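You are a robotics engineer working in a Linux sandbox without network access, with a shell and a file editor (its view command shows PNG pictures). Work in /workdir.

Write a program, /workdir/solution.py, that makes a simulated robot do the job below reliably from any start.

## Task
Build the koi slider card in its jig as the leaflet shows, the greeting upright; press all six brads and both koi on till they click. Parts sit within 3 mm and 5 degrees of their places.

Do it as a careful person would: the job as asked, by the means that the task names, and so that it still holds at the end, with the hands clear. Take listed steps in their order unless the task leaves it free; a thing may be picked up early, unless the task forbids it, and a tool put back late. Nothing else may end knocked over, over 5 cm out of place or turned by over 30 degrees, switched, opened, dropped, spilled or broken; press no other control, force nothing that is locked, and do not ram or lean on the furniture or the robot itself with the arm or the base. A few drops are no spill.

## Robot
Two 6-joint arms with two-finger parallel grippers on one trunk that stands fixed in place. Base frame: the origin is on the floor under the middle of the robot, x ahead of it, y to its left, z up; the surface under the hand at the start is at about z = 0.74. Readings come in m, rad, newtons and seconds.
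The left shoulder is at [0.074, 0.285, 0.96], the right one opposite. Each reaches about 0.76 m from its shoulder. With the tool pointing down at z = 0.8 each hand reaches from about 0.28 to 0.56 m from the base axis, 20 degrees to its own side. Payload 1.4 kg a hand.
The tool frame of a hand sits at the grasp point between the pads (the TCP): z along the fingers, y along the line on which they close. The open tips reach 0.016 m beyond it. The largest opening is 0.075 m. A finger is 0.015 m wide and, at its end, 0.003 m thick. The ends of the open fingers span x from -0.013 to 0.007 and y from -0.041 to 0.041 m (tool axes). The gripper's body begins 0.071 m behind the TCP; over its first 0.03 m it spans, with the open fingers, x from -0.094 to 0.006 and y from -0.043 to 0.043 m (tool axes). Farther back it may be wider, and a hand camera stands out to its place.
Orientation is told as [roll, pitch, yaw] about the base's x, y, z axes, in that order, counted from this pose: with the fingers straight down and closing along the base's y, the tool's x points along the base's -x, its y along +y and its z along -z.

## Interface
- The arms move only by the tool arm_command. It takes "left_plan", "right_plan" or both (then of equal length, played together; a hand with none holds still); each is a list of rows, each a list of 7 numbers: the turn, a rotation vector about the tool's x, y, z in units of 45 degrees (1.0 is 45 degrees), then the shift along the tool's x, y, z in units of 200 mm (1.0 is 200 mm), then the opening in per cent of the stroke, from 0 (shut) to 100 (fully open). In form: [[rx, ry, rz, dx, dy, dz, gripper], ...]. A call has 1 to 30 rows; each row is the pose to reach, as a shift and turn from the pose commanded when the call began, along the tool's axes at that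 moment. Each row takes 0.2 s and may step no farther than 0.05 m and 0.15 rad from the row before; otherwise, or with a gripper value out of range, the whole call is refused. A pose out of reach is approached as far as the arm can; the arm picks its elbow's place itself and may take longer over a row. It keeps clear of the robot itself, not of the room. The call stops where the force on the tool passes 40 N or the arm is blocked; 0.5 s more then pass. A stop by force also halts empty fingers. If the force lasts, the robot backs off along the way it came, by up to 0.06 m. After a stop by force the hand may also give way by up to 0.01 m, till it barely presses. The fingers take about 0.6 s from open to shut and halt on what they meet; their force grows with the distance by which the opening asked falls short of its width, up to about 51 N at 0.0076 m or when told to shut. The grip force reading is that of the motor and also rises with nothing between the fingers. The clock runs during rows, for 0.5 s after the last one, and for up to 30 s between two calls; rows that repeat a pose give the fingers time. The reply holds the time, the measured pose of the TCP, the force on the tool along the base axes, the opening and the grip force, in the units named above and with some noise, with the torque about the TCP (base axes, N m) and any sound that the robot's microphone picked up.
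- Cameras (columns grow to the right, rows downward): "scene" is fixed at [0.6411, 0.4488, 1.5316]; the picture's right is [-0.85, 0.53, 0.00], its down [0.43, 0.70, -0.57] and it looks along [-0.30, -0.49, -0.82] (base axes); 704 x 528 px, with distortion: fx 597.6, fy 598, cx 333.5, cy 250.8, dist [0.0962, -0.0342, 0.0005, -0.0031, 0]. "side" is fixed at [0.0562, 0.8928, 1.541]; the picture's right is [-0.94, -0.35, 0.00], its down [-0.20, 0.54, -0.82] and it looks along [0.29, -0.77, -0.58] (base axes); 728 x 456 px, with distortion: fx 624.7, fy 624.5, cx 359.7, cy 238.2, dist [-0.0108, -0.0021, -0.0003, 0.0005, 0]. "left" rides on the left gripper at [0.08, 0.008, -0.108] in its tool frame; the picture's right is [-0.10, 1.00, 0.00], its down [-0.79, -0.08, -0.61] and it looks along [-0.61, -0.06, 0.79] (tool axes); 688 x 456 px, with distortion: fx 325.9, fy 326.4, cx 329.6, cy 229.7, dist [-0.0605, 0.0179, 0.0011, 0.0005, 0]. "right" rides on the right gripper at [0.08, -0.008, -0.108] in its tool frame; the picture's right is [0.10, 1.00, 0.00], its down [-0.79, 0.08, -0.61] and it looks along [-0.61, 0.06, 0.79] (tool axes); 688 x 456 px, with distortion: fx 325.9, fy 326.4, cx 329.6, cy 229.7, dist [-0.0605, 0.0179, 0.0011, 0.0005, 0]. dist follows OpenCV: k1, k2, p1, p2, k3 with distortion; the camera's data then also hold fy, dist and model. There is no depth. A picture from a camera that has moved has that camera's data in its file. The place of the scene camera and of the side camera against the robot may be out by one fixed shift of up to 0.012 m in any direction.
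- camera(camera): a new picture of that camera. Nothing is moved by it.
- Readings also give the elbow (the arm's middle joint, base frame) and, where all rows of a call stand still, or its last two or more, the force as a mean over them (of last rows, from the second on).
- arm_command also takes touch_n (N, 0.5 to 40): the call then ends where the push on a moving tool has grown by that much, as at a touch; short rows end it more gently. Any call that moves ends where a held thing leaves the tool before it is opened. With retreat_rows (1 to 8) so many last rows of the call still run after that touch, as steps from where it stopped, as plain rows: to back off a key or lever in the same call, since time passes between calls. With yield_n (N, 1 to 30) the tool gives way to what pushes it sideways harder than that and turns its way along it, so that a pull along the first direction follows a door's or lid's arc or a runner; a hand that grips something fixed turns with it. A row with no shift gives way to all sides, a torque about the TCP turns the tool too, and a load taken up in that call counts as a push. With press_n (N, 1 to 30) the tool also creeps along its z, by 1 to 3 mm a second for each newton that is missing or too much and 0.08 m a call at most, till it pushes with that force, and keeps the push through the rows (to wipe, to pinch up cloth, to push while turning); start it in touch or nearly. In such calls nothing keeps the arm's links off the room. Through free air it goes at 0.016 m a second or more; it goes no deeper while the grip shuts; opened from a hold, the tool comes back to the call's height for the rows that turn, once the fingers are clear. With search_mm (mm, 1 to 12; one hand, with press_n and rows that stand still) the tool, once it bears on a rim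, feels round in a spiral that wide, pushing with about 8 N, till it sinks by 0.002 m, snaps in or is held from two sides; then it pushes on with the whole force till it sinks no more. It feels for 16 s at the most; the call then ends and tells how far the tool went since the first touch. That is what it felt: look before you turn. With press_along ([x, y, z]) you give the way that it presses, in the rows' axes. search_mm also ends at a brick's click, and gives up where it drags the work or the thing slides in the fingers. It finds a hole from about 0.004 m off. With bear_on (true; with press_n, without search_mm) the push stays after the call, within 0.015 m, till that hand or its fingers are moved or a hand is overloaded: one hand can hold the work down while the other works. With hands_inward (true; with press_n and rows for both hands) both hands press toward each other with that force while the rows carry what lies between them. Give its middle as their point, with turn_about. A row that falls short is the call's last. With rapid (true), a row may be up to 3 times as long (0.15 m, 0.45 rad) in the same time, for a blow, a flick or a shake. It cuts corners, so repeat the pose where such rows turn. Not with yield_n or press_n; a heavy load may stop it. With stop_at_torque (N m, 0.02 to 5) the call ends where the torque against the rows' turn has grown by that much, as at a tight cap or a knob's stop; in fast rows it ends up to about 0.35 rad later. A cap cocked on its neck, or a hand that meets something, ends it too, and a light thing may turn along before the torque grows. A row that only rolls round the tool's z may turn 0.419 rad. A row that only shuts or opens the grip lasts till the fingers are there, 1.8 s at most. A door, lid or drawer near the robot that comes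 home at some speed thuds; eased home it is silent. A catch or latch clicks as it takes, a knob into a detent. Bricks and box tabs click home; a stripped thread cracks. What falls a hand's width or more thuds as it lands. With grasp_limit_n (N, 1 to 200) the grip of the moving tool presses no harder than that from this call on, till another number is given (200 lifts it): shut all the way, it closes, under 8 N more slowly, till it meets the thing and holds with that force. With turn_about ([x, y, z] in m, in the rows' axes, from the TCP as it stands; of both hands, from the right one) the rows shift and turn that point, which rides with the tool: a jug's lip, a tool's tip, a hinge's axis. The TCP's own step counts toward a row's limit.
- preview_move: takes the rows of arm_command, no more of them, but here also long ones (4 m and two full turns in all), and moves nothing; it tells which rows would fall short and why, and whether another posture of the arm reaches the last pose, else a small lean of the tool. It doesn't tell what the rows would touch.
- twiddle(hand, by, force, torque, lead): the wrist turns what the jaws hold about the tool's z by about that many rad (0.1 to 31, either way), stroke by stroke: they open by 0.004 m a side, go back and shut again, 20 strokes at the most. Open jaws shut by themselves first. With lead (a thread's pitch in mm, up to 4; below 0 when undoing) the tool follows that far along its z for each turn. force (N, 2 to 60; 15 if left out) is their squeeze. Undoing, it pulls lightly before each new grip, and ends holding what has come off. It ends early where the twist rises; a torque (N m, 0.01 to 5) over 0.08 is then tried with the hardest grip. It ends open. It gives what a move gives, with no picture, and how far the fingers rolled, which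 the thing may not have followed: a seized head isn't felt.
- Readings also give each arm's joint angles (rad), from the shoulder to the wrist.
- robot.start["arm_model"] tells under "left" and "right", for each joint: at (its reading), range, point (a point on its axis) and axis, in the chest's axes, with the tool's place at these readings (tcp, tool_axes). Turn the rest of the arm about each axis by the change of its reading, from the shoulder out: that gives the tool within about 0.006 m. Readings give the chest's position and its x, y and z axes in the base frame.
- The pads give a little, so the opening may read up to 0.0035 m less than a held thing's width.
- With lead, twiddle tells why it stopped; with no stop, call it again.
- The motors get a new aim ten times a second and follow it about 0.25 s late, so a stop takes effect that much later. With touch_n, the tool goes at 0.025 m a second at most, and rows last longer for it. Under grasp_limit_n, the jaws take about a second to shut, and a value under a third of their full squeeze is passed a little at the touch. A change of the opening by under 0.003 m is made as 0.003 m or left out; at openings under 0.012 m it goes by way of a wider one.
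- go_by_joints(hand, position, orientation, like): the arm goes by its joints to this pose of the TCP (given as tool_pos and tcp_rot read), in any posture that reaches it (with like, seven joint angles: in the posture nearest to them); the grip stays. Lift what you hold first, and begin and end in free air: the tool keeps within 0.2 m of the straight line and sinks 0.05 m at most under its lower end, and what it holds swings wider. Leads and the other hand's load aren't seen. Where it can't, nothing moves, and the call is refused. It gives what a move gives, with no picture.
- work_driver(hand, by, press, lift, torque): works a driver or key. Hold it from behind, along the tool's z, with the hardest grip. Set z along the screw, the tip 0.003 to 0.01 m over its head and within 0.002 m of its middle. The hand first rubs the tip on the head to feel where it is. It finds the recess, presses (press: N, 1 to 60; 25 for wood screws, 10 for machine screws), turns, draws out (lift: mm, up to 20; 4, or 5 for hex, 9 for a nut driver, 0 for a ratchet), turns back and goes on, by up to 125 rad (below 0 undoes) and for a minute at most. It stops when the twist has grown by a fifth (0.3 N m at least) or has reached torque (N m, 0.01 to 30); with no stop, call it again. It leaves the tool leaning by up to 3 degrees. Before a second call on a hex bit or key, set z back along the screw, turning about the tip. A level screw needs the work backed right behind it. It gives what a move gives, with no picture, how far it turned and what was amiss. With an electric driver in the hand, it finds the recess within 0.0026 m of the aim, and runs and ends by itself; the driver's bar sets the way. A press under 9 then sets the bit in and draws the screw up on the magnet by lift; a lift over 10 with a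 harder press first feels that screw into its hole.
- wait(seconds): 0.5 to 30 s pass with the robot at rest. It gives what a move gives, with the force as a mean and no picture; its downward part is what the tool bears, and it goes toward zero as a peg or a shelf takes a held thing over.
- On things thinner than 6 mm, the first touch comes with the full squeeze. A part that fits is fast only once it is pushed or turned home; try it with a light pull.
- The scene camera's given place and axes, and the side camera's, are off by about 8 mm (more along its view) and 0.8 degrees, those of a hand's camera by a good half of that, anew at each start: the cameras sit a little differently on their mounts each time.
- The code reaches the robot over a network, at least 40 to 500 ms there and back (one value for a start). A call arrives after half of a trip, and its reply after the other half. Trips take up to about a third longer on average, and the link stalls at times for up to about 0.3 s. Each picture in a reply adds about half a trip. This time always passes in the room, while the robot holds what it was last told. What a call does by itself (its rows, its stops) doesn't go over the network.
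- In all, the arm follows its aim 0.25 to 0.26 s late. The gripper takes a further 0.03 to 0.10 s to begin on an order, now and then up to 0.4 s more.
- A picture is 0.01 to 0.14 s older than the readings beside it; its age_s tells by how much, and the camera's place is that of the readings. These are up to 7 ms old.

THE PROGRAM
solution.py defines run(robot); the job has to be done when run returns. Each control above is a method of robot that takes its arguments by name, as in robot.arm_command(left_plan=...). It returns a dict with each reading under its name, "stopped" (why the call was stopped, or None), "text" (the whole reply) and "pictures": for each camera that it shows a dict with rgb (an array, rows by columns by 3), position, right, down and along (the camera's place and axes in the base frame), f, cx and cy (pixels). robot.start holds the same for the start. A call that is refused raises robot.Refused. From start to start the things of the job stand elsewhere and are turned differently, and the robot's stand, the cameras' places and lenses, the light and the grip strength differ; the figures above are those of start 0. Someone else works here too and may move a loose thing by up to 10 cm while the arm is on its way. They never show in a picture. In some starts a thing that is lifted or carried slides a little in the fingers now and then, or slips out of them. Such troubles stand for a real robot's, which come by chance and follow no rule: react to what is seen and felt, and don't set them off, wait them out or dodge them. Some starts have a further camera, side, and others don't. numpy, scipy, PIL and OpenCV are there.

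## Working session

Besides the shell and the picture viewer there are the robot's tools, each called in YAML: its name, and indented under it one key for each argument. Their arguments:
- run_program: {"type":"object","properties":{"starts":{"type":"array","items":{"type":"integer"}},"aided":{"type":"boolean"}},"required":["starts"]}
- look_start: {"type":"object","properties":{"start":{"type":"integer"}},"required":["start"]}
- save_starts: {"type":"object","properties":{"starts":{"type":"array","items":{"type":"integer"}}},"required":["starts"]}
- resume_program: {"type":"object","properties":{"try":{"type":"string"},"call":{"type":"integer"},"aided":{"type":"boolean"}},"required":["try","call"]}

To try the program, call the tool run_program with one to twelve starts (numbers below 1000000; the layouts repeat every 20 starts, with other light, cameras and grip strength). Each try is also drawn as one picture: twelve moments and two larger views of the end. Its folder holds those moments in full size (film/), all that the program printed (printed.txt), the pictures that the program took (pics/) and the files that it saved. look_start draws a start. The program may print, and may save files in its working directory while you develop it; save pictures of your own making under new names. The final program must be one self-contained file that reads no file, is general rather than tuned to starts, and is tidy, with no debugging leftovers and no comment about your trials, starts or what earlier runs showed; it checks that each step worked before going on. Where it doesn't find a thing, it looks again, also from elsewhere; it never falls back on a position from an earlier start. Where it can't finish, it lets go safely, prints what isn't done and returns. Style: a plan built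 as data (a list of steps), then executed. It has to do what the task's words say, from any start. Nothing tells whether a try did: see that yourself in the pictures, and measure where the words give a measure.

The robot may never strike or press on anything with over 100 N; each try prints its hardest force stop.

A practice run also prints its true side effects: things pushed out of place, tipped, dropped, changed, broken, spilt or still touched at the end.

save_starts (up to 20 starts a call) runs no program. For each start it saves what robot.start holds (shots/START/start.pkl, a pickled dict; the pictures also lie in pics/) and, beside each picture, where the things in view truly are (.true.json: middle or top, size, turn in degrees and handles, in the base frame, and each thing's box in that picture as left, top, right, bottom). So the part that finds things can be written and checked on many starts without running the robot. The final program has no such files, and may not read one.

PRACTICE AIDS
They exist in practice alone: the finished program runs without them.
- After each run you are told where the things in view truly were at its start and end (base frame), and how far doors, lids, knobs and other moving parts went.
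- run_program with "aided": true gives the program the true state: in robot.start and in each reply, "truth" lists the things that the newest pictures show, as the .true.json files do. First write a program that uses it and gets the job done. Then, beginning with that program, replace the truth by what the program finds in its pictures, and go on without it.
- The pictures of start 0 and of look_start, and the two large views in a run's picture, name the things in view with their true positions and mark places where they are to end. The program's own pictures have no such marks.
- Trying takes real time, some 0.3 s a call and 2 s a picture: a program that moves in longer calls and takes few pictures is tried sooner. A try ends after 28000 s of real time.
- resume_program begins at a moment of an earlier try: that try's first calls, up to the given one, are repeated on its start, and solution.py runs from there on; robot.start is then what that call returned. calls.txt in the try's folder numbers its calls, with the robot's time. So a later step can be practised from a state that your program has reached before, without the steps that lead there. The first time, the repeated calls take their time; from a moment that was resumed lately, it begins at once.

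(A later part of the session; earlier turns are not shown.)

```bash
cd /workdir/src; cat g_job.py; cat f_plan.py
```

```text
# ---------------------------------------------------------------- the job

@dataclass(frozen=True)
class Step:
    kind: str
    where: str
    seat: tuple
    click: bool = False


def pin(row, end, height):
    return ROWS[row], PIN_Y[end], height


PLAN = (
    [Step('strip', f'on the {row} pins', (x, 0, CARD_TOP)) for row, x in ROWS.items()]
    + [Step('slider', f'in the {lane} lane', (x, 0, CARD_TOP)) for lane, x in LANES.items()]
    + [Step(f'{colour} band', f'on the {row} strip', (ROWS[row], 0, 7))
       for colour, row in (('mint', 'far'), ('teal', 'middle'), ('blue', 'near'))]
    + [Step('lily pad', f'on the far {end} pin', pin('far', end, 10)) for end in PIN_Y]
    + [Step('banner', 'on the near pins', (ROWS['near'], 0, 10))]
    + [Step('brad', f'on the {row} {end} pin', pin(row, end, 10 if row == 'middle' else 13), click=True)
       for row in ROWS for end in PIN_Y]
    + [Step('koi', f'on the {lane} slider', (x, 0, 10), click=True) for lane, x in LANES.items()]
)
ATTEMPTS = 10
GRIP_FORCE, PRESS_FORCES = 30, (10, 14, 17, 20, 23, 26, 29, 32)
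# Shifts, along the fingers' width and their closing line, with which a part is tried on its pins.
FEELERS = ((0, 0), (0, 0), (1.3, 0), (-1.3, 0), (0, 1.3), (0, -1.3), (2.6, 0), (-2.6, 0))
# How a part may differ from what is known of it: at rest, once gripped, in the fingers, and after sliding in them.
# The last three count along the fingers' width, their closing line and the vertical.
RESTING = spread(1.2, 1.2, 0.6, 0.002, 0.002, 0.05)
GRIPPED = spread(0.8, 2, 1, 0.004, 0.004, 0.03)
STEADY = spread(0.5, 0.5, 0.7, 0.004, 0.004, 0.01)
SLID = spread(1.2, 0.5, 2.5, 0.004, 0.04, 0.015)
GRIP_RISE = 1.0              # the squeeze lifts a part by about so much
PLACE_TOLERANCE, TURN_TOLERANCE = 2.2, np.radians(3)


class Job(Scene):

    def clear_height(self, tool):
        points = hand_points(STROKE)
        if self.held:
            corners = put(self.in_hand @ inv(self.held.pose), self.held.corners())
            points = np.vstack([hand_points(KINDS[self.held.kind].width), corners])
        return aloft(tool, points)

    def lift(self, arm):
        self.rise(arm, self.clear_height(arm.tool)[2, 3])

    def watch(self, arm):
        view = self.look(arm, [part for part in self.loose if part is not self.held and (part.seen or part.outlines)])
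        if view is None:
            raise Trouble('the board is not in sight')
        return view

    # Picking

    def confirm(self, arm, part, reaches):
        """Measures the part that is to be gripped anew; it must still be where it was.

        A hidden part, or a tipped brad that glares, is left to the grip to confirm.
        """
        view, before = self.watch(arm), part.pose
        fit = self.fit_part(view, part, RESTING, reaches)
        if fit.seen < 10 or fit.support < 0.5 and tilt(before) > 0.2:
            part.pose = before
        elif fit.support < 0.5 or norm(gap(before, part.pose) * (1, 1, 1, 0, 0, 60)) > 4:
            part.pose = before
            self.forget(part)
            self.update(view)
            raise Trouble(f'the {part.kind} is not where it was')

    def pick(self, move):
        arm, part, kind = move.arm, move.part, KINDS[move.part.kind]
        self.use(arm)
        self.lift(arm)
        arm.opening = STROKE
        arm.travel(self.clear_height(part.pose @ move.hold))
        self.confirm(arm, part, (12, 6, 3, 3))
        arm.opening = kind.width + GAP_TO_PICK + 12
        arm.lower(raised(part.pose @ move.hold, 16), 8)
        self.confirm(arm, part, (6, 3, 3))
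        arm.opening = kind.width + GAP_TO_PICK
        if arm.lower(part.pose @ move.hold, 4) > 2:
            raise Trouble(f'something is in the way beside the {part.kind}')
        arm.grip(0, grasp_limit_n=GRIP_FORCE)
        if abs(arm.width + 1 - kind.width) > 3:
            raise Trouble(f'the grip on the {part.kind} failed')
        self.take(move)

    def take(self, move):
        arm, part = move.arm, move.part
        view, move.origin, part.pose = self.watch(arm), part.pose, raised(part.pose, GRIP_RISE)
        self.fit_part(view, part, arm.across(GRIPPED), (6, 3, 3))
        self.held, self.in_hand = part, inv(arm.tool) @ part.pose

    def holds(self, arm):
        return arm.width + 4 > KINDS[self.held.kind].width

    def check_held(self, arm):
        """Finds how the part lies in the fingers: it may have slid along them or swung between them."""
        part = self.held
        if not self.holds(arm):
            raise Trouble(f'the {part.kind} slipped out')
        view, pads = self.watch(arm), arm.tool @ frame((0, 0, 13))
        start = part.pose
        fit = self.fit_part(view, part, arm.across(STEADY), (5, 3, 3))
        needed = max(0.6, fit.support + 0.3)
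        swings = np.radians((0, 5, -5, 10, -10, 15, -15, 20, -20) if KINDS[part.kind].turns else (0,))
        for swing in swings if fit.support < 0.55 else ():
            part.pose = pads @ frame(vector=(0, swing, 0)) @ inv(pads) @ start
            slid = self.fit_part(view, part, arm.across(SLID), (14, 7, 3, 3))
            if slid.support > needed and slid.seen > 0.6 * fit.seen:
                fit, needed = slid, slid.support + 0.1
        part.pose = fit.pose
        self.in_hand = inv(arm.tool) @ part.pose

    # Placing

    def carry_to(self, arm, seat):
        if arm.tool[2, 3] + 12 < self.clear_height(arm.tool)[2, 3]:
            arm.move(raised(arm.tool, 12), pace=4)
        self.lift(arm)
        arm.travel(self.clear_height(seat @ inv(self.in_hand)))

    def hover(self, arm, seat, height):
        """Brings the held part this high over the seat; gives the tool's pose at the seat and the drop that the fingers need."""
        self.check_held(arm)
        arm.lower(raised(seat, height) @ inv(self.in_hand), 5)
        self.check_held(arm)
        goal, leaving = seat @ inv(self.in_hand), hand_points(KINDS[self.held.kind].width + GAP_TO_LEAVE)
        return goal, max(0.5, 0.5 - Relief(self.others(self.held), 1).room(goal[None], leaving)[0])

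    def let_go(self, arm):
        """Opens the fingers as wide as there is room for, and lifts them off."""
        around = Relief(self.others(self.held), 2)
        openings = arm.width + 1 + GAP_TO_LEAVE + np.arange(0, 0.6 * arm.width + 1, 4)
        free = np.cumprod([around.room(arm.tool[None], hand_points(opening))[0] > 1 for opening in openings[1:]])
        arm.grip(min(openings[free.sum()], STROKE))
        self.held = None
        self.lift(arm)
        arm.grip(STROKE)

    def set_down(self, arm, place):
        part = self.held
        self.carry_to(arm, place)
        goal, drop = self.hover(arm, place, 14)
        arm.lower(raised(goal, drop), 3)
        self.let_go(arm)
        part.pose, part.outlines = place, []

    def insert(self, arm, seat, click):
        """Brings the held part over its seat and down onto its pins or post."""
        entry = {'slider': 7, 'koi': 16}.get(self.held.kind, PIN_TOP) - seat[2, 3]
        self.carry_to(arm, seat)
        closing = arm.tool[:2, 1] / norm(arm.tool[:2, 1])
        for along, across in FEELERS:
            shift = along * closing[::-1] * (1, -1) + across * closing
            goal, drop = self.hover(arm, moved(seat, (*shift, 0)), entry + 10)
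            drop *= not click
            left = drop + arm.lower(raised(goal, drop), 2.2, guided=entry - drop)
            if left < entry - (1.7 if click else 2.5):
                return
            arm.move(raised(goal, entry + 18), pace=4)
        raise Trouble(f'the {self.held.kind} does not go on')

    def press_home(self, arm):
        arm.grip(0, grasp_limit_n=200)
        try:
            for force in PRESS_FORCES:
                if 'snap' in arm.sounds or 'click' in arm.sounds:
                    return
                arm.press(put(arm.tool, self.in_hand[:3, 3]), force)
            raise Trouble(f'the {self.held.kind} does not click')
        finally:
            arm.press(arm.tool[:3, 3], 0)

    def centre(self, arm, seat):
        """Slides the gripped koi, which is fast on its slider, to the middle of its lane."""
        koi = self.held
        for _ in range(5):
            view, miss = self.watch(arm), gap(seat, koi.pose)
            koi.pose = moved(seat, miss * (1, 1, 0, 0, 0, 1))
            self.fit_part(view, koi, RESTING, (8, 4, 3, 3))
            self.in_hand, miss = inv(arm.tool) @ koi.pose, gap(koi.pose, seat) * (0, 1, 0, 0, 0, 1)
            if abs(miss[1]) < 0.4 * PLACE_TOLERANCE and abs(miss[5]) < 0.5 * TURN_TOLERANCE:
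                break
            goal = moved(koi.pose, miss) @ inv(self.in_hand)
            arm.glide(moved(arm.command, gap(arm.reading, arm.aim(goal))), 1, still=2)

    def sits(self, arm, part, seat):
        """Whether a picture shows the released part at its seat. Pins leave a part either there or far off."""
        pinned, part.pose = part.kind not in ('slider', 'koi'), seat
        fit = self.fit_part(self.watch(arm), part, RESTING, (4, 3) if pinned else (10, 5, 3, 3))
        miss = gap(seat, part.pose)
        if pinned or fit.seen < 10:
            part.pose = seat
        if fit.seen >= 10 and fit.support < 0.45:
            self.forget(part)
            return False
        return pinned or norm(miss[:2]) < PLACE_TOLERANCE and abs(miss[5]) < TURN_TOLERANCE

    def place(self, move, step):
        arm, part, seat = move.arm, move.part, move.seat
        arm.sounds = ''
        self.insert(arm, seat, step.click)
        if step.click:
            self.press_home(arm)
        if part.kind == 'koi':
            seat = frame(step.seat)
            self.centre(arm, seat)
        self.let_go(arm)
        if part.kind == 'brad':
            part.pose = seat
        elif not self.sits(arm, part, seat) and not step.click:
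            raise Trouble(f'the {part.kind} does not sit right')
        self.loose = [thing for thing in self.loose if thing is not part]
        self.built.append(part)

    # Steps

    def seat_for(self, step):
        if step.kind != 'koi':
            return frame(step.seat)
        slider = min((part for part in self.built if part.kind == 'slider'),
                     key=lambda part: abs(part.pose[0, 3] - step.seat[0]))
        return frame((*slider.pose[:2, 3], step.seat[2]))

    def choose(self, step):
        """The next move for this step; it looks for the part again if none is known that can be moved."""
        def best():
            parts = [part for part in self.loose if part.kind == step.kind]
            return parts and next_move(self, parts, self.seat_for(step))
        move = best()
        if not move:
            self.survey(step.kind)
            move = best()
        if move and step.kind == 'brad' and len(move.part.outlines) < 3:
            self.look_around(put(move.part.pose, BRAD_MIDDLE))
            move = best()
        return move

    def forget(self, part):
        self.loose.remove(part)
        self.lost = part.pose

    def recover(self, move):
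        """Frees the hand after a failure, and looks where a part may have got to."""
        arm = move.arm
        arm.failures.append((move.seat if self.held else move.part.pose) @ move.hold)
        if self.held and self.holds(arm):
            self.set_down(arm, move.origin)
        else:
            if self.held:
                self.follow_hand(arm)
                self.forget(self.held)
            self.let_go(arm)
        if self.lost is not None:
            place, self.lost = self.lost[:3, 3] * (1, 1, 0), None
            self.look_around(place)

    def do(self, step):
        """Works at a step till its part sits; tells whether it does."""
        failed, searches = None, 0
        for _ in range(ATTEMPTS):
            try:
                if failed:
                    self.recover(failed)
                    failed = None
                failed = move = self.choose(step)
                if not move:
                    searches += 1
                    if searches == 2:
                        break
                    continue
                self.pick(move)
                if move.final:
                    self.place(move, step)
                    return True
                self.set_down(move.arm, move.seat)
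                failed = None
            except Trouble as trouble:
                print(f'{step.kind} {step.where}: {trouble}')
        return False

    def withdraw(self):
        """Lets go of what is still held, as low as can be, and clears the hands."""
        arm = self.working
        if self.held:
            room = Relief(self.others(self.held), 2).room(np.eye(4)[None], self.held.corners())[0]
            arm.lower(raised(arm.tool, 1 - room), 3)
            self.let_go(arm)
        if arm:
            self.park(arm)


def run(robot):
    job, left = Job(robot), list(PLAN)
    try:
        job.find_board()
        job.survey()
        while left and job.do(left[0]):
            left.pop(0)
        job.withdraw()
    except Trouble as trouble:
        print(trouble)
    for step in left:
        print(f'not done: {step.kind} {step.where}')

# ---------------------------------------------------------------- choosing a move

CARRY_HEIGHT = 42
GAP_TO_PICK, GAP_TO_LEAVE, GREATEST_DROP = 8, 5, 4
SPINS = np.array([frame(vector=(0, 0, spin)) for spin in np.radians(np.arange(0, 360, 15))])
# Tilts in degrees at which a brad is let go to right it, and the cost of the work that is then left.
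RIGHTING = {0: 0, 15: 0.1, 28: 0.4, 90: 4, 100: 4.3, 108: 4.8}


@dataclass
class Move:
    arm: Arm
    part: Thing
    hold: np.ndarray             # the tool's pose in the part's frame
    seat: np.ndarray             # the part's pose at the end
    cost: float
    final: bool = False          # else the part is only set down, to be gripped anew
    origin: np.ndarray = None    # the part's pose when it was gripped


def tilt_cost(lean, roll):
    return 0.4 * abs(lean) + 1.5 * np.maximum(lean, 0) ** 2 + 2.6 * abs(roll)


def level_holds(name):
    """Yields the holds for a level part and their costs, tilt by tilt of the tool, the most upright first."""
    kind = KINDS[name]
    sides = np.radians(np.arange(0, 360, 15)) if name == 'lily pad' else (np.pi / 2, -np.pi / 2)
    tilts = itertools.product(np.radians(np.arange(-40, 51, 10)), np.radians(np.arange(-18, 19, 6)))
    for lean, roll in sorted(tilts, key=lambda angles: tilt_cost(*angles)):
        found = []
        for side, offset, (rank, tip) in itertools.product(sides, kind.offsets, enumerate(kind.tips)):
            pose = tool_pose((0, 0, 0), side, lean, roll)
            ends = put(pose, [[(x, s * kind.width / 2, 16) for x in (-3.7, 5.4)] for s in (-1, 1)])
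            corner = ends[:, ends[0, :, 2].argmin()]
            middle = (ends.mean((0, 1)) + corner.mean(0) * abs(lean)) / (1 + abs(lean))
            pose = moved(pose, (-middle[0], offset - middle[1], tip - corner[:, 2].max()))
            end = put(inv(pose), (0, 87 * np.sign(pose[1, 0]), 3))
            end_unseen = kind.long and 80 - end[0] < 0.1 * (108 + end[2])
            found.append((pose, abs(offset) / 100 + rank + end_unseen))
        yield tilt_cost(lean, roll), *map(np.array, zip(*found))


def turning_holds():
    """Holds on a brad's middle, across its axis, from all round the closing line."""
    holds = np.array([tool_pose(BRAD_MIDDLE, np.pi / 2, lean) @ frame((-1, 0, -12.5))
                      for lean in np.radians(np.arange(0, 360, 5))])
    return [(0, holds, np.zeros(len(holds)))]


def alike(name, poses):
    """These poses and, of a slider or a brad, all turns of them about its axis."""
    poses = np.reshape(poses, (-1, 1, 4, 4))
    return (poses @ SPINS if name in ('slider', 'brad') else poses).reshape(-1, 4, 4)


def aloft(tools, points, height=CARRY_HEIGHT):
    """The tool poses lifted till these points, in the tool's frame, are all that high."""
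    tools = np.array(tools)
    tools[..., 2, 3] = height - (tools[..., 2, :3] @ points.T).min(-1)
    return tools


def posture_costs(arm, tools, usable):
    """What it costs the arm to take each of these tool poses and the pose above it."""
    costs = np.full(len(tools), np.inf)
    usable = usable & (tools[:, 2, 2] < -0.5) & (abs(tools[:, 2, 1]) < 0.33) & (arm.leeway(tools) > -35)
    usable &= norm((tools[:, :3, 3] - 130 * tools[:, :3, 2] - arm.parking(-arm.sign)[:3, 3])[:, :2], axis=1) > 230
    if usable.any():
        tools = np.vstack([tools[usable], aloft(tools[usable], hand_points(STROKE))])
        angles, reached = arm.postures(tools)
        cramped = np.clip((10 - arm.leeway(tools)) / 25, 0, None)
        slack = np.minimum(angles - arm.limits[:, 0], arm.limits[:, 1] - angles).min(1)
        stretch = np.clip((0.9 - angles[:, 2]) / 0.4, 0, None) ** 2
        cost = np.clip(0.25 - slack, 0, 1) + stretch + cramped + 0.05 * np.abs(angles[:, 5])
        for failed in arm.failures:
            cost += 0.6 * (norm(gap(tools, failed) * (1, 1, 1, 50, 50, 50), axis=1) < 15)
        cost[~reached] = np.inf
        costs[usable] = cost.reshape(2, -1).max(0)
    return costs


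def hand_cost(tools):
    return tilt_cost(np.arctan2(-tools[:, 2, 0], -tools[:, 2, 2]), np.arcsin(tools[:, 2, 1].clip(-1, 1))) / 2


def release_costs(arm, tools, relief, width, greatest_drop):
    """What it costs to let go at these tool poses, or as far above them as the fingers need."""
    points = np.vstack([hand_points(width + more) for more in (0, GAP_TO_LEAVE)])
    drop, upright = np.full(len(tools), np.inf), tools[:, 2, 2] < -0.5
    drop[upright] = np.clip(0.5 - relief.room(tools[upright], points), 0, None)
    tools, usable = tools.copy(), drop <= greatest_drop
    tools[usable, 2, 3] += drop[usable]
    return posture_costs(arm, tools, usable) + drop / 10 + hand_cost(tools)


def grip_costs(arm, tools, reliefs, width, usable):
    """What it costs to grip at these tool poses; it costs more where it is tight or out of sight."""
    points = np.vstack([hand_points(width + more) for more in (0, GAP_TO_PICK)])
    usable, (close, wide) = usable & (tools[:, 2, 2] < -0.5), reliefs
    usable[usable] = close.room(tools[usable], points) > 0.4
    costs = posture_costs(arm, tools, usable)
    usable = costs < np.inf
    costs[usable] += 1.0 * (wide.room(tools[usable], points) < 0.4) + 1.5 * (wide.room(tools[usable], SIGHT) < 0)
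    return 0.6 * costs + hand_cost(tools)


def choose_move(scene, starts, seats, holds, greatest_drop, seat_costs=0.0, least=np.inf):
    """The cheapest way for one arm to take a part from one of its poses in starts to one of the seats."""
    width, ledge, best = KINDS[next(iter(starts)).kind].width, scene.arms[0].ledge(), None
    around = {part: [Relief(scene.others(part) + [ledge], margin) for margin in (1, 4)] for part in starts}
    at_seat = Relief([thing for thing in scene.things if thing not in starts or len(starts) > 1] + [ledge], 1)
    for floor, ways, way_costs in holds:
        if floor > least:
            break
        releases = seats[:, None] @ ways
        for arm in scene.arms:
            placing = release_costs(arm, releases.reshape(-1, 4, 4), at_seat, width, greatest_drop)
            placing = (placing.reshape(len(seats), -1).T + seat_costs).T
            rest = placing.min(0) + way_costs + 0.1 * (arm is not scene.working)
            for part, poses in starts.items() if rest.min() < least else ():
                grips = poses[:, None] @ ways
                costs = grip_costs(arm, grips.reshape(-1, 4, 4), around[part], width, np.tile(rest < least, len(poses)))
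                costs = costs.reshape(len(poses), -1) + rest
                i, j = np.unravel_index(costs.argmin(), costs.shape)
                hold = inv(part.pose) @ grips[i, j]
                seat = releases[placing[:, j].argmin(), j] @ inv(hold)
                cost = costs[i, j] + norm(gap(part.pose, seat)[:2]) / 2000
                if cost < least:
                    best, least = Move(arm, part, hold, seat, cost), cost
    return best


def carry(scene, parts, seats, greatest_drop, least=np.inf):
    name = parts[0].kind
    return choose_move(scene, {part: alike(name, part.pose) for part in parts}, alike(name, seats),
                       level_holds(name), greatest_drop, least=least)


def free_places(scene, part):
    """Level poses at which the part can be set down: in the racks, or where the arms reach the board best."""
    kind, others = KINDS[part.kind], scene.others(part)
    corners = np.vstack([corners for corners, _ in part.solids])
    footprint = (np.linspace(0, 1, 25)[:, None, None] * corners).reshape(-1, 3)
    relief = Relief(others, 12 if kind.long else 22)
    places = [frame((x, y, 0)) for x in range(-175, 71, 35) for y in range(-315, 316, 35)]
    places = [place for place in places if relief.at(put(place, footprint)).max() <= 0]
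    chosen = []
    for side in (-1, 1):
        handy = put(scene.arms[0].base, (390, 130 * side, TABLE_HEIGHT))
        places.sort(key=lambda place: norm(place[:3, 3] - handy))
        chosen, places = chosen + places[:2], places[2:]
    relief = Relief(others, 12)
    for (near, far), y in RACKS if kind.long else ():
        racked = [frame((x, y - 20 * np.sign(y), RAIL_TOP)) for x in np.arange(near + kind.width / 2, far - 30, 10)]
        chosen += [place for place in racked if relief.at(put(place, footprint)).max() <= RAIL_TOP + 0.5][:4:3]
    return chosen


def righting_move(scene, brad):
    """Stands a tipped brad up, or lays it ready for that; if no grip allows either, moves it as it lies."""
    places = free_places(scene, brad)
    ends = [(frame(place[:3, 3], (0, 0, np.radians(yaw))) @ frame(vector=(np.radians(slant * sign), 0, 0)), cost)
            for place in places[::2] for sign in (-1, 1) for slant, cost in RIGHTING.items()
            for yaw in (range(0, 360, 30) if slant < 45 else (90, 270))]
    seats, costs = map(np.array, zip(*ends))
    seats[:, 2, 3] = -(seats[:, 2, :3] @ brad.solids[0][0].T).min(1)
    move = choose_move(scene, {brad: alike('brad', brad.pose)}, seats, turning_holds(), GREATEST_DROP, costs)
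    if move:
        return move
    rise = put(brad.pose, BRAD_MIDDLE)[2] - brad.corners()[:, 2].min() - BRAD_MIDDLE[2]
    standing = frame(put(brad.pose, BRAD_MIDDLE) - BRAD_MIDDLE)
    return choose_move(scene, {brad: alike('brad', standing)}, alike('brad', [raised(place, rise) for place in places]),
                       level_holds('brad'), GREATEST_DROP)


def next_move(scene, parts, seat):
    """The move to the seat or, where that is awkward or can't be made, the one that prepares it."""
    name = parts[0].kind
    level = [part for part in parts if name != 'brad' or tilt(part.pose) < 0.2]
    direct = level and carry(scene, level, [seat], KINDS[name].drop)
    if direct:
        direct.final = True
        if direct.cost < 1.5:
            return direct
    stops = [Thing(name, SHAPES[name], place) for place in free_places(scene, parts[0])] if level else []
    while stops:
        onward = carry(scene, stops, [seat], KINDS[name].drop, direct.cost - 0.9 if direct else np.inf)
        if not onward:
            break
        first = carry(scene, level, [onward.part.pose], GREATEST_DROP)
        if first:
            return first
        stops.remove(onward.part)
    return direct or next(filter(None, (righting_move(scene, part) for part in parts if part not in level)), None)
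```

```bash
cd /workdir/src; cat e_scene.py; cat b_shapes.py
```

```text
# ---------------------------------------------------------------- finding things

@dataclass(frozen=True)
class Kind:
    count: int
    width: float                 # across which it is gripped
    turns: float                 # the turn after which it looks the same; 0 if round
    heights: tuple               # at which it may lie
    tips: tuple                  # how far over its underside the fingertips may end, best first
    offsets: tuple = (0,)        # where along its length it may be gripped
    drop: float = 0.0            # how far over its seat it may be let go

    @property
    def long(self):
        return len(self.offsets) > 1


LOW, RACKED = (0, -BOARD_THICK), (RAIL_TOP, 0, -BOARD_THICK)
ALONG, BESIDE_NOTCH = (0, -22, 22, -32, 32, -45, 45, -60, 60), (-29, 29, -45, 45, -60, 60)
KINDS = {
    'strip': Kind(3, 16, np.pi, RACKED, (-1, 0.8), ALONG, 9),
    'mint band': Kind(1, 42, 2 * np.pi, RACKED, (-1, 0.6), BESIDE_NOTCH, 6.5),
    'teal band': Kind(1, 42, np.pi, RACKED, (-1, 0.6), BESIDE_NOTCH, 6.5),
    'blue band': Kind(1, 42, 2 * np.pi, RACKED, (-1, 0.6), BESIDE_NOTCH, 6.5),
    'banner': Kind(1, 20, np.pi, RACKED, (-1, 0.6), ALONG, 3.5),
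    'lily pad': Kind(2, 33.6, 0, RACKED, (-1, 0.6), drop=3.5),
    'koi': Kind(2, 23.6, 2 * np.pi, (8,) + LOW, (4, 5), (-4,)),
    'slider': Kind(2, 10, 0, LOW, (7,)),
    'brad': Kind(6, 14, 0, LOW, (2.2, 3.7, 5)),
}
WORK_AREA = ((BOARD_X[0] - 120, LEAFLET_FOOT), (BOARD_Y[0] - 120, BOARD_Y[1] + 120))
BRAD_MIDDLE = (0, 0, 4.5)
# A brad stands, lies on its head, lies on its side or leans on an edge; each with how unlikely that is.
BRAD_RESTS = [(np.eye(3), 0), (turn((np.pi, 0, 0)), 3)] + [
    (turn((0, 0, yaw)) @ turn((slant, 0, 0)), odds)
    for slant, odds in ((np.pi / 2, 4), (0.7, 8)) for yaw in np.radians(np.arange(0, 360, 10))]
LEVEL = spread(20, 20, 0.3, 0.002, 0.002, 0.3)
# Tool poses from which the left hand looks the board over: x, y, z, yaw, lean. The right mirrors them.
SURVEY = [(-60, 60, 190, 0, 0), (-130, 230, 170, 0, 0.2), (-40, 320, 130, 0, -0.25),
          (-40, 260, 150, 1.57, 0), (-40, 110, 130, 1.57, 0.3), (0, 20, 70, 1.57, -0.3),
          (-40, 90, 130, -1.57, -0.3), (0, -20, 70, -1.57, 0.3), (-150, 60, 70, -0.8, 0), (20, 60, 70, 0, -0.4)]


def lay_brad(outlines, heights, relief):
    """The misfit and the pose of the resting brad that suits these outlines best."""
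    turns, odds = map(np.array, zip(*BRAD_RESTS))
    corners, found = turns @ SHAPES['brad'][0][0].T, []
    slope = np.vstack([weights @ normals for normals, _, weights in outlines])
    misses = np.vstack([weights @ (offsets - (normals @ corners).max(2)).T for normals, offsets, weights in outlines])
    for height in heights:
        z = height - corners[:, 2].min(1)
        rest = misses - slope[:, 2:] * z
        xy = np.linalg.lstsq(slope[:, :2], rest, rcond=None)[0]
        under = relief.at((xy.T + (turns @ BRAD_MIDDLE)[:, :2])[:, None] + ring(4)) - height
        borne = (np.abs(under).min(1) < 1.5) & (under.max(1) < 2.5)
        misfit = ((slope[:, :2] @ xy - rest) ** 2).sum(0) / len(outlines) + odds + 20 * ~borne
        k = misfit.argmin()
        found.append((misfit[k], frame((*xy[:, k], z[k]), Rotation.from_matrix(turns[k]).as_rotvec())))
    return min(found, key=lambda option: option[0])


class Scene:
    """What lies where on the board, as the hands' cameras have shown it."""

    def __init__(self, robot):
        self.robot = robot
        self.arms = [Arm(robot, 'left'), Arm(robot, 'right')]
        self.jig = Thing('jig', jig(), np.eye(4))
        self.loose, self.built = [], []
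        self.held, self.in_hand, self.working, self.lost = None, None, None, None

    @property
    def things(self):
        return [self.jig] + self.built + self.loose

    def park(self, arm):
        self.rise(arm, 110)
        arm.travel(arm.parking(arm.sign))

    def rise(self, arm, height):
        """Lifts the tool straight up to this height, or as near to it as the arm reaches."""
        tool = arm.tool
        goals = np.array([raised(tool, lift) for lift in np.arange(height - tool[2, 3], 2, -10)])
        if len(goals):
            reached = arm.solve(goals, arm.angles, arm.true)[1]
            if reached.any():
                arm.move(goals[reached][0])

    def use(self, arm):
        if self.working not in (arm, None):
            self.park(self.working)
        self.working = arm

    def find_board(self):
        """Finds the card roughly; if the first pictures miss it, again with the arms drawn in."""
        pictures = self.robot.start['pictures']
        for _ in range(3):
            hits = []
            for picture in pictures.values():
                view = View(picture)
                view.pose = self.arms[0].stand @ view.pose
                hits.append(view.find_card(((50, 950), (-650, 650)), np.radians(np.arange(-40, 41, 4))))
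            score, pose = max(hits, key=lambda hit: hit[0])
            located = score > 0.6
            for arm in self.arms:
                if located:
                    arm.stand = inv(pose) @ arm.stand
                self.park(arm)
            if located:
                return
            pictures = {name: self.robot.camera(camera=name)['pictures'][name] for name in pictures}
        raise Trouble('the base card is not in sight')

    def look(self, arm, landmarks=()):
        """Takes a picture with the hand's camera and finds that camera's pose from what is fixed and the landmarks."""
        view = arm.picture()
        if arm.width > STROKE - 1 and len(arm.eyes) < 9:
            arm.sight_fingers(view)
        view.hide(arm.hand())
        view.hide(arm.ledge())
        expected, doubt = view.pose, arm.camera_doubt()
        if not arm.records:
            score, pose = view.find_card(((-220, 220), (-220, 220)), np.radians(np.arange(-12, 13, 2)))
            if score < 0.45:
                return None
            view.pose = inv(pose) @ view.pose
        self.follow_hand(arm)
        view.balance(self.things)
        unsure, first, fixed = 8 * np.sqrt(np.trace(doubt[:3, :3])), view.pose, [self.jig, *self.built, *landmarks]
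        fit = view.fit(self.things, fixed, view, doubt, [reach for reach in (25, 15, 9, 5) if reach < unsure] + [4, 3], expected)
        if fit.support < 0.65:
            view.pose = first
            wider = view.fit(self.things, fixed, view, 6 * doubt, (20, 12, 7, 4, 3), expected)
            fit = wider if wider.support > fit.support + 0.15 else fit
        view.pose = fit.pose
        if fit.seen > 30 and fit.support > 0.5:
            arm.learn(fit)
        elif unsure > 20:
            return None
        else:
            view.pose = expected
        self.follow_hand(arm)
        return view

    def follow_hand(self, arm):
        if self.held:
            self.held.pose = arm.tool @ self.in_hand

    def others(self, part):
        return [thing for thing in self.things if thing is not part]

    def fit_part(self, view, part, doubt, reaches):
        if not KINDS[part.kind].turns:
            doubt = doubt * np.outer(*[(1, 1, 1, 0.1, 0.1, 0.001)] * 2)
        return view.fit(self.others(part) + [part], [part], part, doubt, reaches)

    def measure(self, view, part, relief):
        """Fits a level part to the picture at each height where something bears it; keeps the best."""
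        start, best = part.pose, Fit(part.pose, np.zeros((6, 6)), 0, 0.0)
        footprint = np.linspace(0, 0.8, 25)[:, None, None] * put(inv(start), part.corners())
        ray = put(start, (0, 0, 3)) - view.pose[:3, 3]
        heights = {*KINDS[part.kind].heights, round(float(relief.at(put(start, footprint)).max()))}
        for height in sorted(heights, key=lambda height: abs(height - start[2, 3])):
            part.pose = moved(start, ray * (height - start[2, 3]) / ray[2])
            fit = self.fit_part(view, part, LEVEL, (12, 6, 3, 3))
            under = relief.at(put(part.pose, footprint))
            borne = np.abs(under - height).min() < 2.5 and under.max() < height + 2.5
            if not borne:
                fit.support *= 0.7
            if fit.support * fit.seen / (fit.seen + 5) >= best.support * best.seen / (best.seen + 5) * 1.05:
                best = fit
            if borne and fit.support > 0.9:
                break
        part.pose = best.pose
        if part.kind == 'banner' and self.sure(best) and view.reading_way(part.pose) < -0.05:
            part.pose = part.pose @ frame(vector=(0, 0, np.pi))
        return best

    @staticmethod
    def sure(fit):
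        return (fit.seen >= 25 and fit.support > 0.65
                and np.linalg.eigvalsh(inv(inv(fit.information + inv(LEVEL))[:2, :2]))[0] > 2)

    def missing(self):
        kinds = [thing.kind for thing in self.things]
        return [name for name, kind in KINDS.items() if kinds.count(name) < kind.count]

    def update(self, view):
        """Measures the loose parts anew, forgets those that are gone and adds those not known yet."""
        self.update_brads(view)
        for part in [part for part in self.loose if part.kind != 'brad' and part is not self.held]:
            seen, before = len(view.edges(self.things, [part])[0]), part.pose
            if seen >= max(25, 0.5 * part.seen):
                fit = self.measure(view, part, Relief(self.others(part)))
                if self.sure(fit):
                    part.seen = fit.seen
                else:
                    part.pose = before
                    if fit.support < 0.4 and seen >= 35:
                        self.loose.remove(part)
        for name in self.missing():
            if name != 'brad':
                self.discover(view, name)

    def update_brads(self, view):
        """Gives each outline of a brad to the known brad that it suits, or to a new one."""
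        brads = [part for part in self.loose if part.kind == 'brad' and part is not self.held]
        rest = [thing for thing in self.things if thing not in brads]
        relief, sighted, pinned = Relief(rest), [], [part for part in self.built if part.kind == 'brad']
        for place, outline in view.brads(rest):
            near = [brad for brad in brads if norm(brad.pose[:2, 3] - place[:2]) < 30 and brad not in sighted]
            heights = {*LOW, *relief.at(place + np.c_[ring(8), np.zeros(24)]).clip(None, 13)}
            options = [(*lay_brad(brad.outlines[-7:] + [outline], heights, relief), brad) for brad in near]
            misfit, pose, brad = min(options, key=lambda option: option[0], default=(np.inf, None, None))
            if misfit > 45:
                (misfit, pose), brad = lay_brad([outline], heights, relief), Thing('brad', SHAPES['brad'], None)
            inside = all(low < at < high for at, (low, high) in zip(pose[:2, 3], WORK_AREA))
            if misfit < 45 and inside and all(norm(gap(other.pose, pose)[:2]) > 9 for other in sighted + pinned):
                brad.pose = pose
                brad.outlines.append(outline)
                sighted.append(brad)
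        for brad in sighted:
            if brad not in brads:
                self.loose = [part for part in self.loose if part in sighted or part not in brads
                              or norm(gap(part.pose, brad.pose)[:2]) > 11] + [brad]

    def discover(self, view, name):
        kind = KINDS[name]
        grain, step = (2.5, 5) if kind.long else (1.5, 15)
        yaws = np.arange(-kind.turns / 2, kind.turns / 2 + 0.01, np.radians(step))
        for pose in view.spot(SHAPES[name], self.things, kind.heights[0], WORK_AREA, yaws, grain):
            part = Thing(name, SHAPES[name], pose)
            fit = self.measure(view, part, Relief(self.things))
            before_robot = put(inv(self.arms[0].base), part.corners())[:, 0].min() > LEDGE_FRONT
            if self.sure(fit) and before_robot and name in self.missing() and not any(
                    other.kind == name and norm(view.project(other.pose[:3, 3]) - view.project(part.pose[:3, 3])) < 14
                    for other in self.things):
                part.seen = fit.seen
                self.loose.append(part)

    def viewpoint(self, arm, x, y, z, yaw, lean):
        """The survey's pose, drawn in towards the shoulder as far as the arm needs."""
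        pose = tool_pose((x, y * arm.sign, z), yaw * arm.sign, lean)
        inward = (put(arm.stand, arm.points[0] + (230, 0, 0)) - pose[:3, 3]) * (1, 1, 0)
        goals = [moved(pose, inward * share) for share in np.linspace(0, 1, 11)]
        reached = arm.postures(goals)[1]
        return goals[reached.argmax()] if reached.any() else None

    def views_of(self, point):
        """Yields pictures of a point from up to three sides."""
        yaws = np.radians(np.arange(-180, 180, 30))
        relief, points = Relief(self.things + [self.arms[0].ledge()], 5), hand_points(STROKE)
        choices = []
        for arm, lean in itertools.product(self.arms, (0, -0.5, 0.5)):
            tools = aloft([tool_pose(point, yaw, lean) for yaw in yaws], points, 60)
            tools[:, :2, 3] -= tools[:, :2, 2] * ((tools[:, 2, 3] - point[2]) / -tools[:, 2, 2])[:, None]
            costs = posture_costs(arm, tools, relief.room(tools, np.vstack([points, SIGHT])) > 3)
            choices += [(cost + 2 * (arm is not self.working), yaw, arm, tool)
                        for cost, yaw, tool in zip(costs, yaws, tools) if cost < np.inf]
        for _ in range(3):
            if choices:
                _, yaw, arm, tool = min(choices, key=lambda choice: choice[0])
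                choices = [choice for choice in choices if choice[2] is arm and choice[3] is not tool]
                choices = [(cost + 2 * max(np.cos(other - yaw), 0), other, arm, tool) for cost, other, _, tool in choices]
                self.use(arm)
                self.rise(arm, 60)
                arm.opening = STROKE
                arm.travel(tool)
                view = self.look(arm)
                if view:
                    yield view

    def look_around(self, point):
        for view in self.views_of(point):
            self.update(view)

    def survey(self, sought=None):
        """Looks the whole board over, or only till no part of the sought kind is missing."""
        for arm in sorted(self.arms, key=lambda arm: arm is not self.working):
            self.use(arm)
            self.rise(arm, 70)
            arm.opening = STROKE
            for station in SURVEY:
                goal = self.viewpoint(arm, *station)
                if goal is not None:
                    arm.travel(goal)
                    view = self.look(arm)
                    if view and len(arm.records) > 1:
                        self.update(view)
                        if sought and sought not in self.missing():
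                            return

# ---------------------------------------------------------------- shapes
# A shape is a list of convex solids, each a pair of its corners and its colour.

# The table and what shows through a hole may have any colour.
COLOURS = dict(any=(130, 137, 133), wood=(190, 165, 110), white=(226, 231, 214),
               blue=(68, 110, 179), teal=(59, 177, 175), mint=(150, 215, 172),
               amber=(248, 194, 120), black=(46, 49, 47), green=(76, 148, 65),
               orange=(222, 112, 45), peach=(225, 190, 135), shade=(125, 115, 90),
               brass=(150, 110, 31), gold=(150, 110, 30), finger=(52, 53, 49))
TABLE_HEIGHT = 740
BOARD_X, BOARD_Y, BOARD_THICK = (-210, 100), (-360, 360), 9
CARD_TOP, RAIL_TOP, PIN_TOP = 3, 10, 19
LEAFLET_FOOT, LEAFLET_SLOPE = 132, 0.45
ROWS = dict(far=44, middle=0, near=-44)
LANES = dict(far=22, near=-22)
PIN_Y = dict(left=74, right=-74)
WORD_GAPS = (33, 4, -18.3)       # along the banner's y, in "GO WITH THE FLOW"
RACKS = (((-41, 89), -245), ((-195, 90), 245))


def prism(outline, low, high):
    return np.array([(x, y, z) for z in (low, high) for x, y in outline], float)


def block(xs, ys, low, high):
    return prism(list(itertools.product(xs, ys)), low, high)


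def ring(radius, x=0, y=0):
    angle = np.arange(24) * np.pi / 12
    return np.c_[x + radius * np.cos(angle), y + radius * np.sin(angle)]


def lathe(profile, x=0, y=0):
    return np.vstack([np.c_[ring(radius, x, y), np.full(24, z)] for radius, z in profile])


def punched(solids, top):
    return solids + [(lathe([(2.4, top + 0.01)], 0, y), 'any') for y in PIN_Y.values()]


def band(colour, near, far):
    ends = [(block((-21, 21), (24.5 * s, 89 * s), 0, 3), colour) for s in (-1, 1)]
    return punched(ends + [(block((near, far), (-25, 25), 0, 3), colour)], 3)


def banner():
    halves = [[(0, -83.5), (10 * s, -87), (10 * s, 87), (0, 83.5)] for s in (-1, 1)]
    return punched([(prism(half, 0, 3), 'white') for half in halves], 3)


def koi():
    """Its origin is under the middle of its socket; its head points along -y."""
    body = np.array([(0.8, -22.2), (3.8, -20), (5.6, -17), (6.7, -13), (6.9, -8), (6.3, -3), (5.1, 3), (3.5, 9),
                     (1.2, 18.2), (-1.9, 18.2), (-3.8, 14), (-5.1, 9), (-6, 3), (-5.9, -3), (-5.4, -8),
                     (-4.5, -13), (-3.2, -17), (-1.7, -20)])
    solids = [(prism(body, 9, 9.01), 'orange'), (prism(body * 1.03, 6, 9), 'peach'),
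              (lathe([(7.5, 0), (7.5, 5.9)]), 'shade'),
              (prism(ring(1) * (3.1, 3.7) + (1.3, -7.5), 9, 9.02), 'white'),
              (prism(ring(1) * (2.5, 3.2) + (-1.1, 4.5), 9, 9.02), 'white')]
    for s in (-1, 1):
        tail = [(0, 16), (2.8 * s, 16.3), (7 * s, 22), (8.9 * s, 28.7), (0, 25.3)]
        fin = [(6 * s, -2), (11.8 * s, -0.8), (10.7 * s, -8), (6 * s, -10.5)]
        solids += [(prism(tail, 6, 8.9), 'peach'), (prism(fin, 6, 8.9), 'peach')]
    return solids


def card():
    top = CARD_TOP
    solids = [(block((-69, 69), (-92, 92), 0, top), 'white')]
    for x, colour in zip(ROWS.values(), ('mint', 'teal', 'blue')):
        solids.append((block((x - 12, x + 12), (-88, 88), top, top + 0.01), colour))
    for x in LANES.values():
        solids.append((prism(np.vstack([ring(8, x, 23), ring(8, x, -23)]), top, top + 0.01), 'amber'))
    return solids


def jig():
    """The board with all that is fixed on it."""
    solids = [(block(BOARD_X, BOARD_Y, -BOARD_THICK, 0), 'wood')] + card()
    for s, t in itertools.product((-1, 1), repeat=2):
        solids += [(block((50 * s, 79 * s), (92.5 * t, 101 * t), 0, 7), 'wood'),
                   (block((69.5 * s, 79 * s), (71 * t, 101 * t), 0, 7), 'wood'),
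                   (block((14 * s, 30 * s), (34.5 * t, 41 * t), CARD_TOP, 6.9), 'white')]
    for (xs, y), side in itertools.product(RACKS, (-45, 45)):
        solids.append((block(xs, (y + side - 4, y + side + 4), 0, RAIL_TOP), 'wood'))
    for x, y in itertools.product((-90, -160), (-190, -290)):
        solids.append((lathe([(11, 0), (11, 8)], x, y), 'wood'))
    for x, y in itertools.product(ROWS.values(), PIN_Y.values()):
        for low, high in ((CARD_TOP, 6.9), (6.9, 9.9), (9.9, 12.9)):
            solids.append((lathe([(2, low), (2, high)], x, y), 'brass'))
        solids.append((lathe([(2, 12.9), (2, 16), (0.6, PIN_TOP)], x, y), 'brass'))
    return solids


SHAPES = {
    'strip': punched([(block((-8, 8), (-85, 85), 0, 4), 'black')], 4),
    'mint band': band('mint', -15.3, 21),
    'teal band': band('teal', -15.3, 15.3),
    'blue band': band('blue', -21, 15.3),
    'banner': banner(),
    'lily pad': [(lathe([(16.8, 0), (16.8, 3)]), 'green'), (lathe([(2.5, 3.01)]), 'any')],
    'slider': [(lathe([(13, 0), (13, 3)]), 'white'), (lathe([(5, 3), (5, 6.9)]), 'white'),
               (lathe([(5, 6.9), (5, 13)]), 'white')],
    'brad': [(lathe([(7, 0), (7, 7.8), (6, 9.8), (3.5, 11.1), (1, 11.5)]), 'gold')],
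    'koi': koi(),
}

# Cuts through a finger in the tool's frame: z; x of the camera's side and of the flank;
# y of the outer face and of the flank's inner edge, both counted from the pad.
FINGER = np.array([(16, 5.4, -3.7, 2, 0), (15.06, 7.06, -5.43, 2.52, 0), (0.9, 6.77, -17.72, 5.24, 0),
                   (-11.45, 6.96, -28.85, 7.31, 0.77), (-28.8, 7.25, -42.4, 14.21, 1.4),
                   (-49, 7.22, -66, 22.74, 2), (-66, 9, -93, 28, 2.5)])
BODY = [(block((-94, 8), (-45, 45), -100, -66), 'finger')]
# Points on the camera's line of sight to the fingertips.
SIGHT = np.linspace((80, 0, -108), (24, 0, -24), 20)
# The plate on which both arms stand, in the robot's frame; it overhangs the table.
LEDGE_FRONT = 165
LEDGE = [(block((0, LEDGE_FRONT), (-440, 440), 785, 860), 'finger')]


def fingers(opening):
    cuts = [[(near, 0, z), (near, outer, z), (flank, max(outer, inner), z), (flank, inner, z)]
            for z, near, flank, outer, inner in FINGER]
    return [((np.array(a + b) + (0, opening / 2, 0)) * (1, s, 1), 'finger')
            for a, b in zip(cuts, cuts[1:]) for s in (-1, 1)]


def hand_points(opening):
    """Points all over the fingers, the gripper's body and its camera, in the tool's frame."""
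    levels = np.r_[16, 15, 13:-12:-3, -16:-67:-10]
    near, flank, outer = (np.interp(-levels, -FINGER[:, 0], FINGER[:, i]) for i in (1, 2, 3))
    points = [(x, s * (opening / 2 + y), z) for z, a, b, thick in zip(levels, near, flank, outer)
              for x in np.linspace(a, b, 6) for y in (0, thick) for s in (-1, 1)]
    points += itertools.product(np.linspace(-114, 10, 6), (-45, 0, 45), (-68, -100))
    return np.array(points + list(itertools.product((65, 95), (-30, 0, 30), (-100, -140))), float)


@dataclass(eq=False)
class Thing:
    kind: str
    solids: list
    pose: np.ndarray
    seen: int = 0                                    # how many edge points its last measure rested on
    outlines: list = field(default_factory=list)     # of a brad, since it was last moved

    def corners(self):
        return put(self.pose, np.vstack([corners for corners, _ in self.solids]))


class Relief:
    """How high things stand over each mm of the table, widened by a margin."""
    CORNER = np.array([-450, -600])

    def __init__(self, things, margin=0):
        self.cells = np.full((1200, 800), -BOARD_THICK, np.float32)
        solids = [put(thing.pose, corners) for thing in things for corners, _ in thing.solids]
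        for corners in sorted(solids, key=lambda corners: corners[:, 2].max()):
            flat = ((corners[:, :2] - self.CORNER) * 16).astype(np.int32)
            cv2.fillConvexPoly(self.cells, cv2.convexHull(flat), corners[:, 2].max(), shift=4)
        self.cells = cv2.dilate(self.cells, cv2.getStructuringElement(cv2.MORPH_ELLIPSE, (2 * margin + 1,) * 2))

    def at(self, points):
        index = np.clip(np.rint(points[..., :2] - self.CORNER).astype(int), 0, (799, 1199))
        return self.cells[index[..., 1], index[..., 0]]

    def room(self, poses, points):
        """How far these points clear everything at each pose, the leaning leaflet included."""
        points = np.einsum('nij,kj->nki', poses[:, :3, :3], points) + poses[:, None, :3, 3]
        leaflet = (points[..., 0] - LEAFLET_FOOT) / LEAFLET_SLOPE - BOARD_THICK
        return (points[..., 2] - np.maximum(self.at(points), leaflet)).min(1)
```

```bash
cd /workdir; cat tmp/dev.py; cat tmp/x_job.py; cat tmp/trace.py; ls runs 2>/dev/null | tail -20; ls
```

```text
import pickle, time, os, builtins
np.set_printoptions(precision=2,suppress=True,linewidth=170)
LOG=[]; T0=time.time()
def log(*a):
    LOG.append('%3d '%REC.n+' '.join(str(x) for x in a))
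class Recorder:
    def __init__(s,robot):
        s.r=robot; s.start=robot.start; s.Refused=robot.Refused; s.calls=[]; s.n=0; s.truth=robot.start.get('truth')
    def __getattr__(s,name):
        def f(**kw):
            s.n+=1; rep=getattr(s.r,name)(**kw)
            lite=dict(rep)
            if 'pictures' in rep: lite['pictures']={k:{a:b for a,b in v.items() if a!='rgb'} for k,v in rep['pictures'].items()}
            if rep.get('truth'): s.truth=rep['truth']
            s.calls.append((name,kw,lite))
            extra=[l for l in rep['text'].split('\n') if not l.startswith(('left_','right_','time','chest','left joints','right joints','head pan'))]
            if name!='camera' and extra: log('   >>',' | '.join(extra)[:300])
            return rep
        return f
def fs(v): return '['+' '.join('%g'%(x+0) for x in np.round(v,1))+']'
def f6(d): return fs(np.asarray(d)*([1,1,1,1e3,1e3,1e3] if len(d)==6 else 1))
def p6(T): return fs(np.r_[T[:3,3],np.degrees(Rotation.from_matrix(T[:3,:3]).as_euler('xyz'))])
_learn=Arm.learn
def learn(self,fit):
    before=self.modelled(self.angles[None],self.faults)[0][0]; b2=self.tool; _learn(self,fit)
    log('cam',self.side,'seen',fit.seen,'sup %.2f'%fit.support,'model err',f6(gap(before,self.tool)),'local err',f6(gap(b2,self.tool)[:3]))
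Arm.learn=learn
_run=globals().get('run')
def dev(robot,body):
    global REC
    REC=Recorder(robot)
    try: body(REC)
    except Exception:
        import traceback; log(traceback.format_exc()); print('EXC',traceback.format_exc()[-300:])
    finally:
        log('cpu %.0f real %.0f'%(time.process_time(),time.time()-T0))
        if not type(robot).__name__=='Replay':
            pickle.dump(({k:v for k,v in robot.start.items()},REC.calls),open('rec.pkl','wb')); open('log.txt','w').write('\n'.join(LOG)+'\n')
OFF=None
def tru(part):
    if not REC.truth: return ''
    global OFF
    if OFF is None:
        c=[t for t in REC.start['truth'] if 'banner' in t['name']] or None
        if c is None: return ''
        OFF=np.array(c[0]['centre'])*1000-(-160,245,11.5)
    key={'strip':'strip','mint band':'mint','teal band':'teal','blue band':'blue'}.get(part.kind,part.kind)
    c=part.corners(); loc=put(inv(part.pose),c); mid=put(part.pose,(loc.min(0)+loc.max(0))/2)
    ts=[t for t in REC.truth if key in t['name']]
    if not ts: return ''
    t=min(ts,key=lambda t:norm(np.array(t['centre'])*1000-OFF-mid)); d=np.array(t['centre'])*1000-OFF-mid
    return '' if norm(d)>30 else 'TRUE-est %s %s'%(f6(d),'y%.0f t%.0f'%(t.get('yaw',0),t.get('tilt',0)))
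def wrap(cls,name,after,before=None):
    f=getattr(cls,name)
    def g(self,*a,**k):
        b=before(self,*a,**k) if before else None
        r=f(self,*a,**k); after(self,r,b,*a,**k); return r
    setattr(cls,name,g)
DEPTH=[0]
def _b(self,*a,**k): DEPTH[0]+=1
def _a(self,r,b,view): DEPTH[0]-=1; log('  update missing',self.missing())
wrap(Scene,'update',_a,_b)
def _a(self,r,b,view,part,doubt,reaches):
    if not DEPTH[0]: log('  fit',part.kind,'seen',r.seen,'sup %.2f'%r.support,p6(part.pose),'moved',f6(gap(b,part.pose)),tru(part))
wrap(Scene,'fit_part',_a,lambda s,v,p,d,r:p.pose)
wrap(Arm,'lower',lambda s,r,b,g,*a,**k:log('  lower left %.1f'%r,'calls',REC.n-b,'miss',f6(gap(s.tool,g)),'lag %.1f'%gap(s.command,s.reading)[2],'Fz',s.push),lambda *a,**k:REC.n)
wrap(Arm,'press',lambda s,r,b,p,f:log('  press',f,'F',s.reply[s.side+'_force'],'tool',p6(s.tool@DOWN),'w %.1f'%s.width))
wrap(Arm,'grip',lambda s,r,b,o,**k:log('  grip',o,'width %.1f'%s.width,'force',s.reply[s.side+'_grasp_force']))
_cm=next_move
def next_move(scene,parts,seats,*a,**k):
    t=time.process_time(); m=_cm(scene,parts,seats,*a,**k)
    if m is None: log('=== no move',parts[0].kind)
    else: log('===',m.part.kind,m.arm.side,'at',p6(m.part.pose),'final' if m.final else 'RELAY','cost %.2f'%m.cost,'grip',p6(m.part.pose@m.hold@DOWN),'seat',p6(m.seat),'release',p6(m.seat@m.hold@DOWN),'%.1fs'%(time.process_time()-t))
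    return m
_init=Job.__init__
def _i(self,robot):
    global S
    S=self; _init(self,robot)
Job.__init__=_i
def _a(s,r,b,*a):
    for t in s.loose if not a else []: log('   known',t.kind,p6(t.pose),t.seen,tru(t))
wrap(Scene,'survey',_a)
STATES={}
class _P(pickle.Pickler):
    def persistent_id(s,o):
        if isinstance(o,Recorder): return 'robot'
        if isinstance(o,type) and o.__name__ in('Job','Arm','Thing','Move'): return o.__name__
    def reducer_override(s,o):
        if type(o).__name__ in('Job','Arm','Thing','Move'): return (copyreg._reconstructor,(type(o),object,None),o.__dict__)
        return NotImplemented
class _U(pickle.Unpickler):
    def persistent_load(s,p): return REC if p=='robot' else globals()[p]
import io,copyreg,zlib,base64
def _b(self,step):
    keep=[a.reply for a in self.arms]
    for a in self.arms: a.reply={k:v for k,v in a.reply.items() if k not in('pictures','truth')}
    b=io.BytesIO(); _P(b).dump((self,OFF)); STATES[PLAN.index(step)]=(REC.n,b.getvalue()); log('##### step',PLAN.index(step),step.kind,step.where)
    for a,r in zip(self.arms,keep): a.reply=r
    if type(REC.r).__name__!='Replay': pickle.dump(STATES,open('states.pkl','wb'))
wrap(Job,'do',lambda *a:None,_b)
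def resumed(robot):
    global S,OFF
    S,OFF=_U(io.BytesIO(zlib.decompress(base64.b64decode(BLOB)))).load()
    for t in S.things[1:]: t.solids=SHAPES[t.kind]
    for a in S.arms: a.sign=1 if a.side=='left' else -1; a.limits[2,0]=Arm.STRAIGHTEST
    for step in PLAN[FIRST:LAST]:
        if not S.do(step): print('not done',step); break
_print=print
def print(*a): log('PRINT',*a)
_run=run
def run(robot): dev(robot,resumed if 'BLOB' in globals() else _run)

import sys,re,pickle,numpy as np
from core import *
def trace(d,n):
    st,C=pickle.load(open(f'/workdir/runs/{d}/rec.pkl','rb'))
    l=[l for l in open(f'/workdir/runs/{d}/log.txt') if l.split()[0]==str(n) and 'lower left' in l][0]
    left=float(l.split()[3]); k=int(re.search(r'calls (\d+)',l).group(1)); miss=np.array(re.search(r'miss \[(.*?)\]',l).group(1).split(),float); lag=float(re.search(r'lag (\S+)',l).group(1))
    side='left' if 'left_plan' in C[n-1][1] else 'right'
    I=[n-k]+list(range(n-k,n)); P=np.array([C[i][2][side+'_tool_pos'] for i in I])*1000; F=np.array([C[i][2][side+'_force'] for i in I])
    dz=[0]
    for i in range(n-k,n):
        R=(frame((0,0,0),Rotation.from_euler('xyz',C[i][2][side+'_tcp_rot']).as_rotvec())@DOWN)[:3,:3]; dz.append((R@np.array(C[i][1][side+'_plan'][-1][3:6]))[2]*200)
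    cz=np.cumsum(dz); L=P[:,2]-cz; L+=lag-L[-1]; E=P-P[-1]-miss[:3]
    print(d[4:],n,' '.join('%.1f(%.0f,%.0f|%.1f,%.1f)'%(e[2],l,f[2],e[0],e[1]) for e,l,f in zip(E,L,F) if e[2]<14))
for a in sys.argv[1:]:
    d,n=a.split('@'); trace(d.replace('_','_start'),int(n))
025_start2
026_start2
027_start14
027_start15
027_start18
027_start3
027_start6
027_start9
028_start0
028_start11
028_start14
029_start0
029_start1
029_start11
029_start2
029_start4
029_start5
029_start7
029_start9
030_start11
pics
runs
shots
solution.py
src
start0
tmp
```

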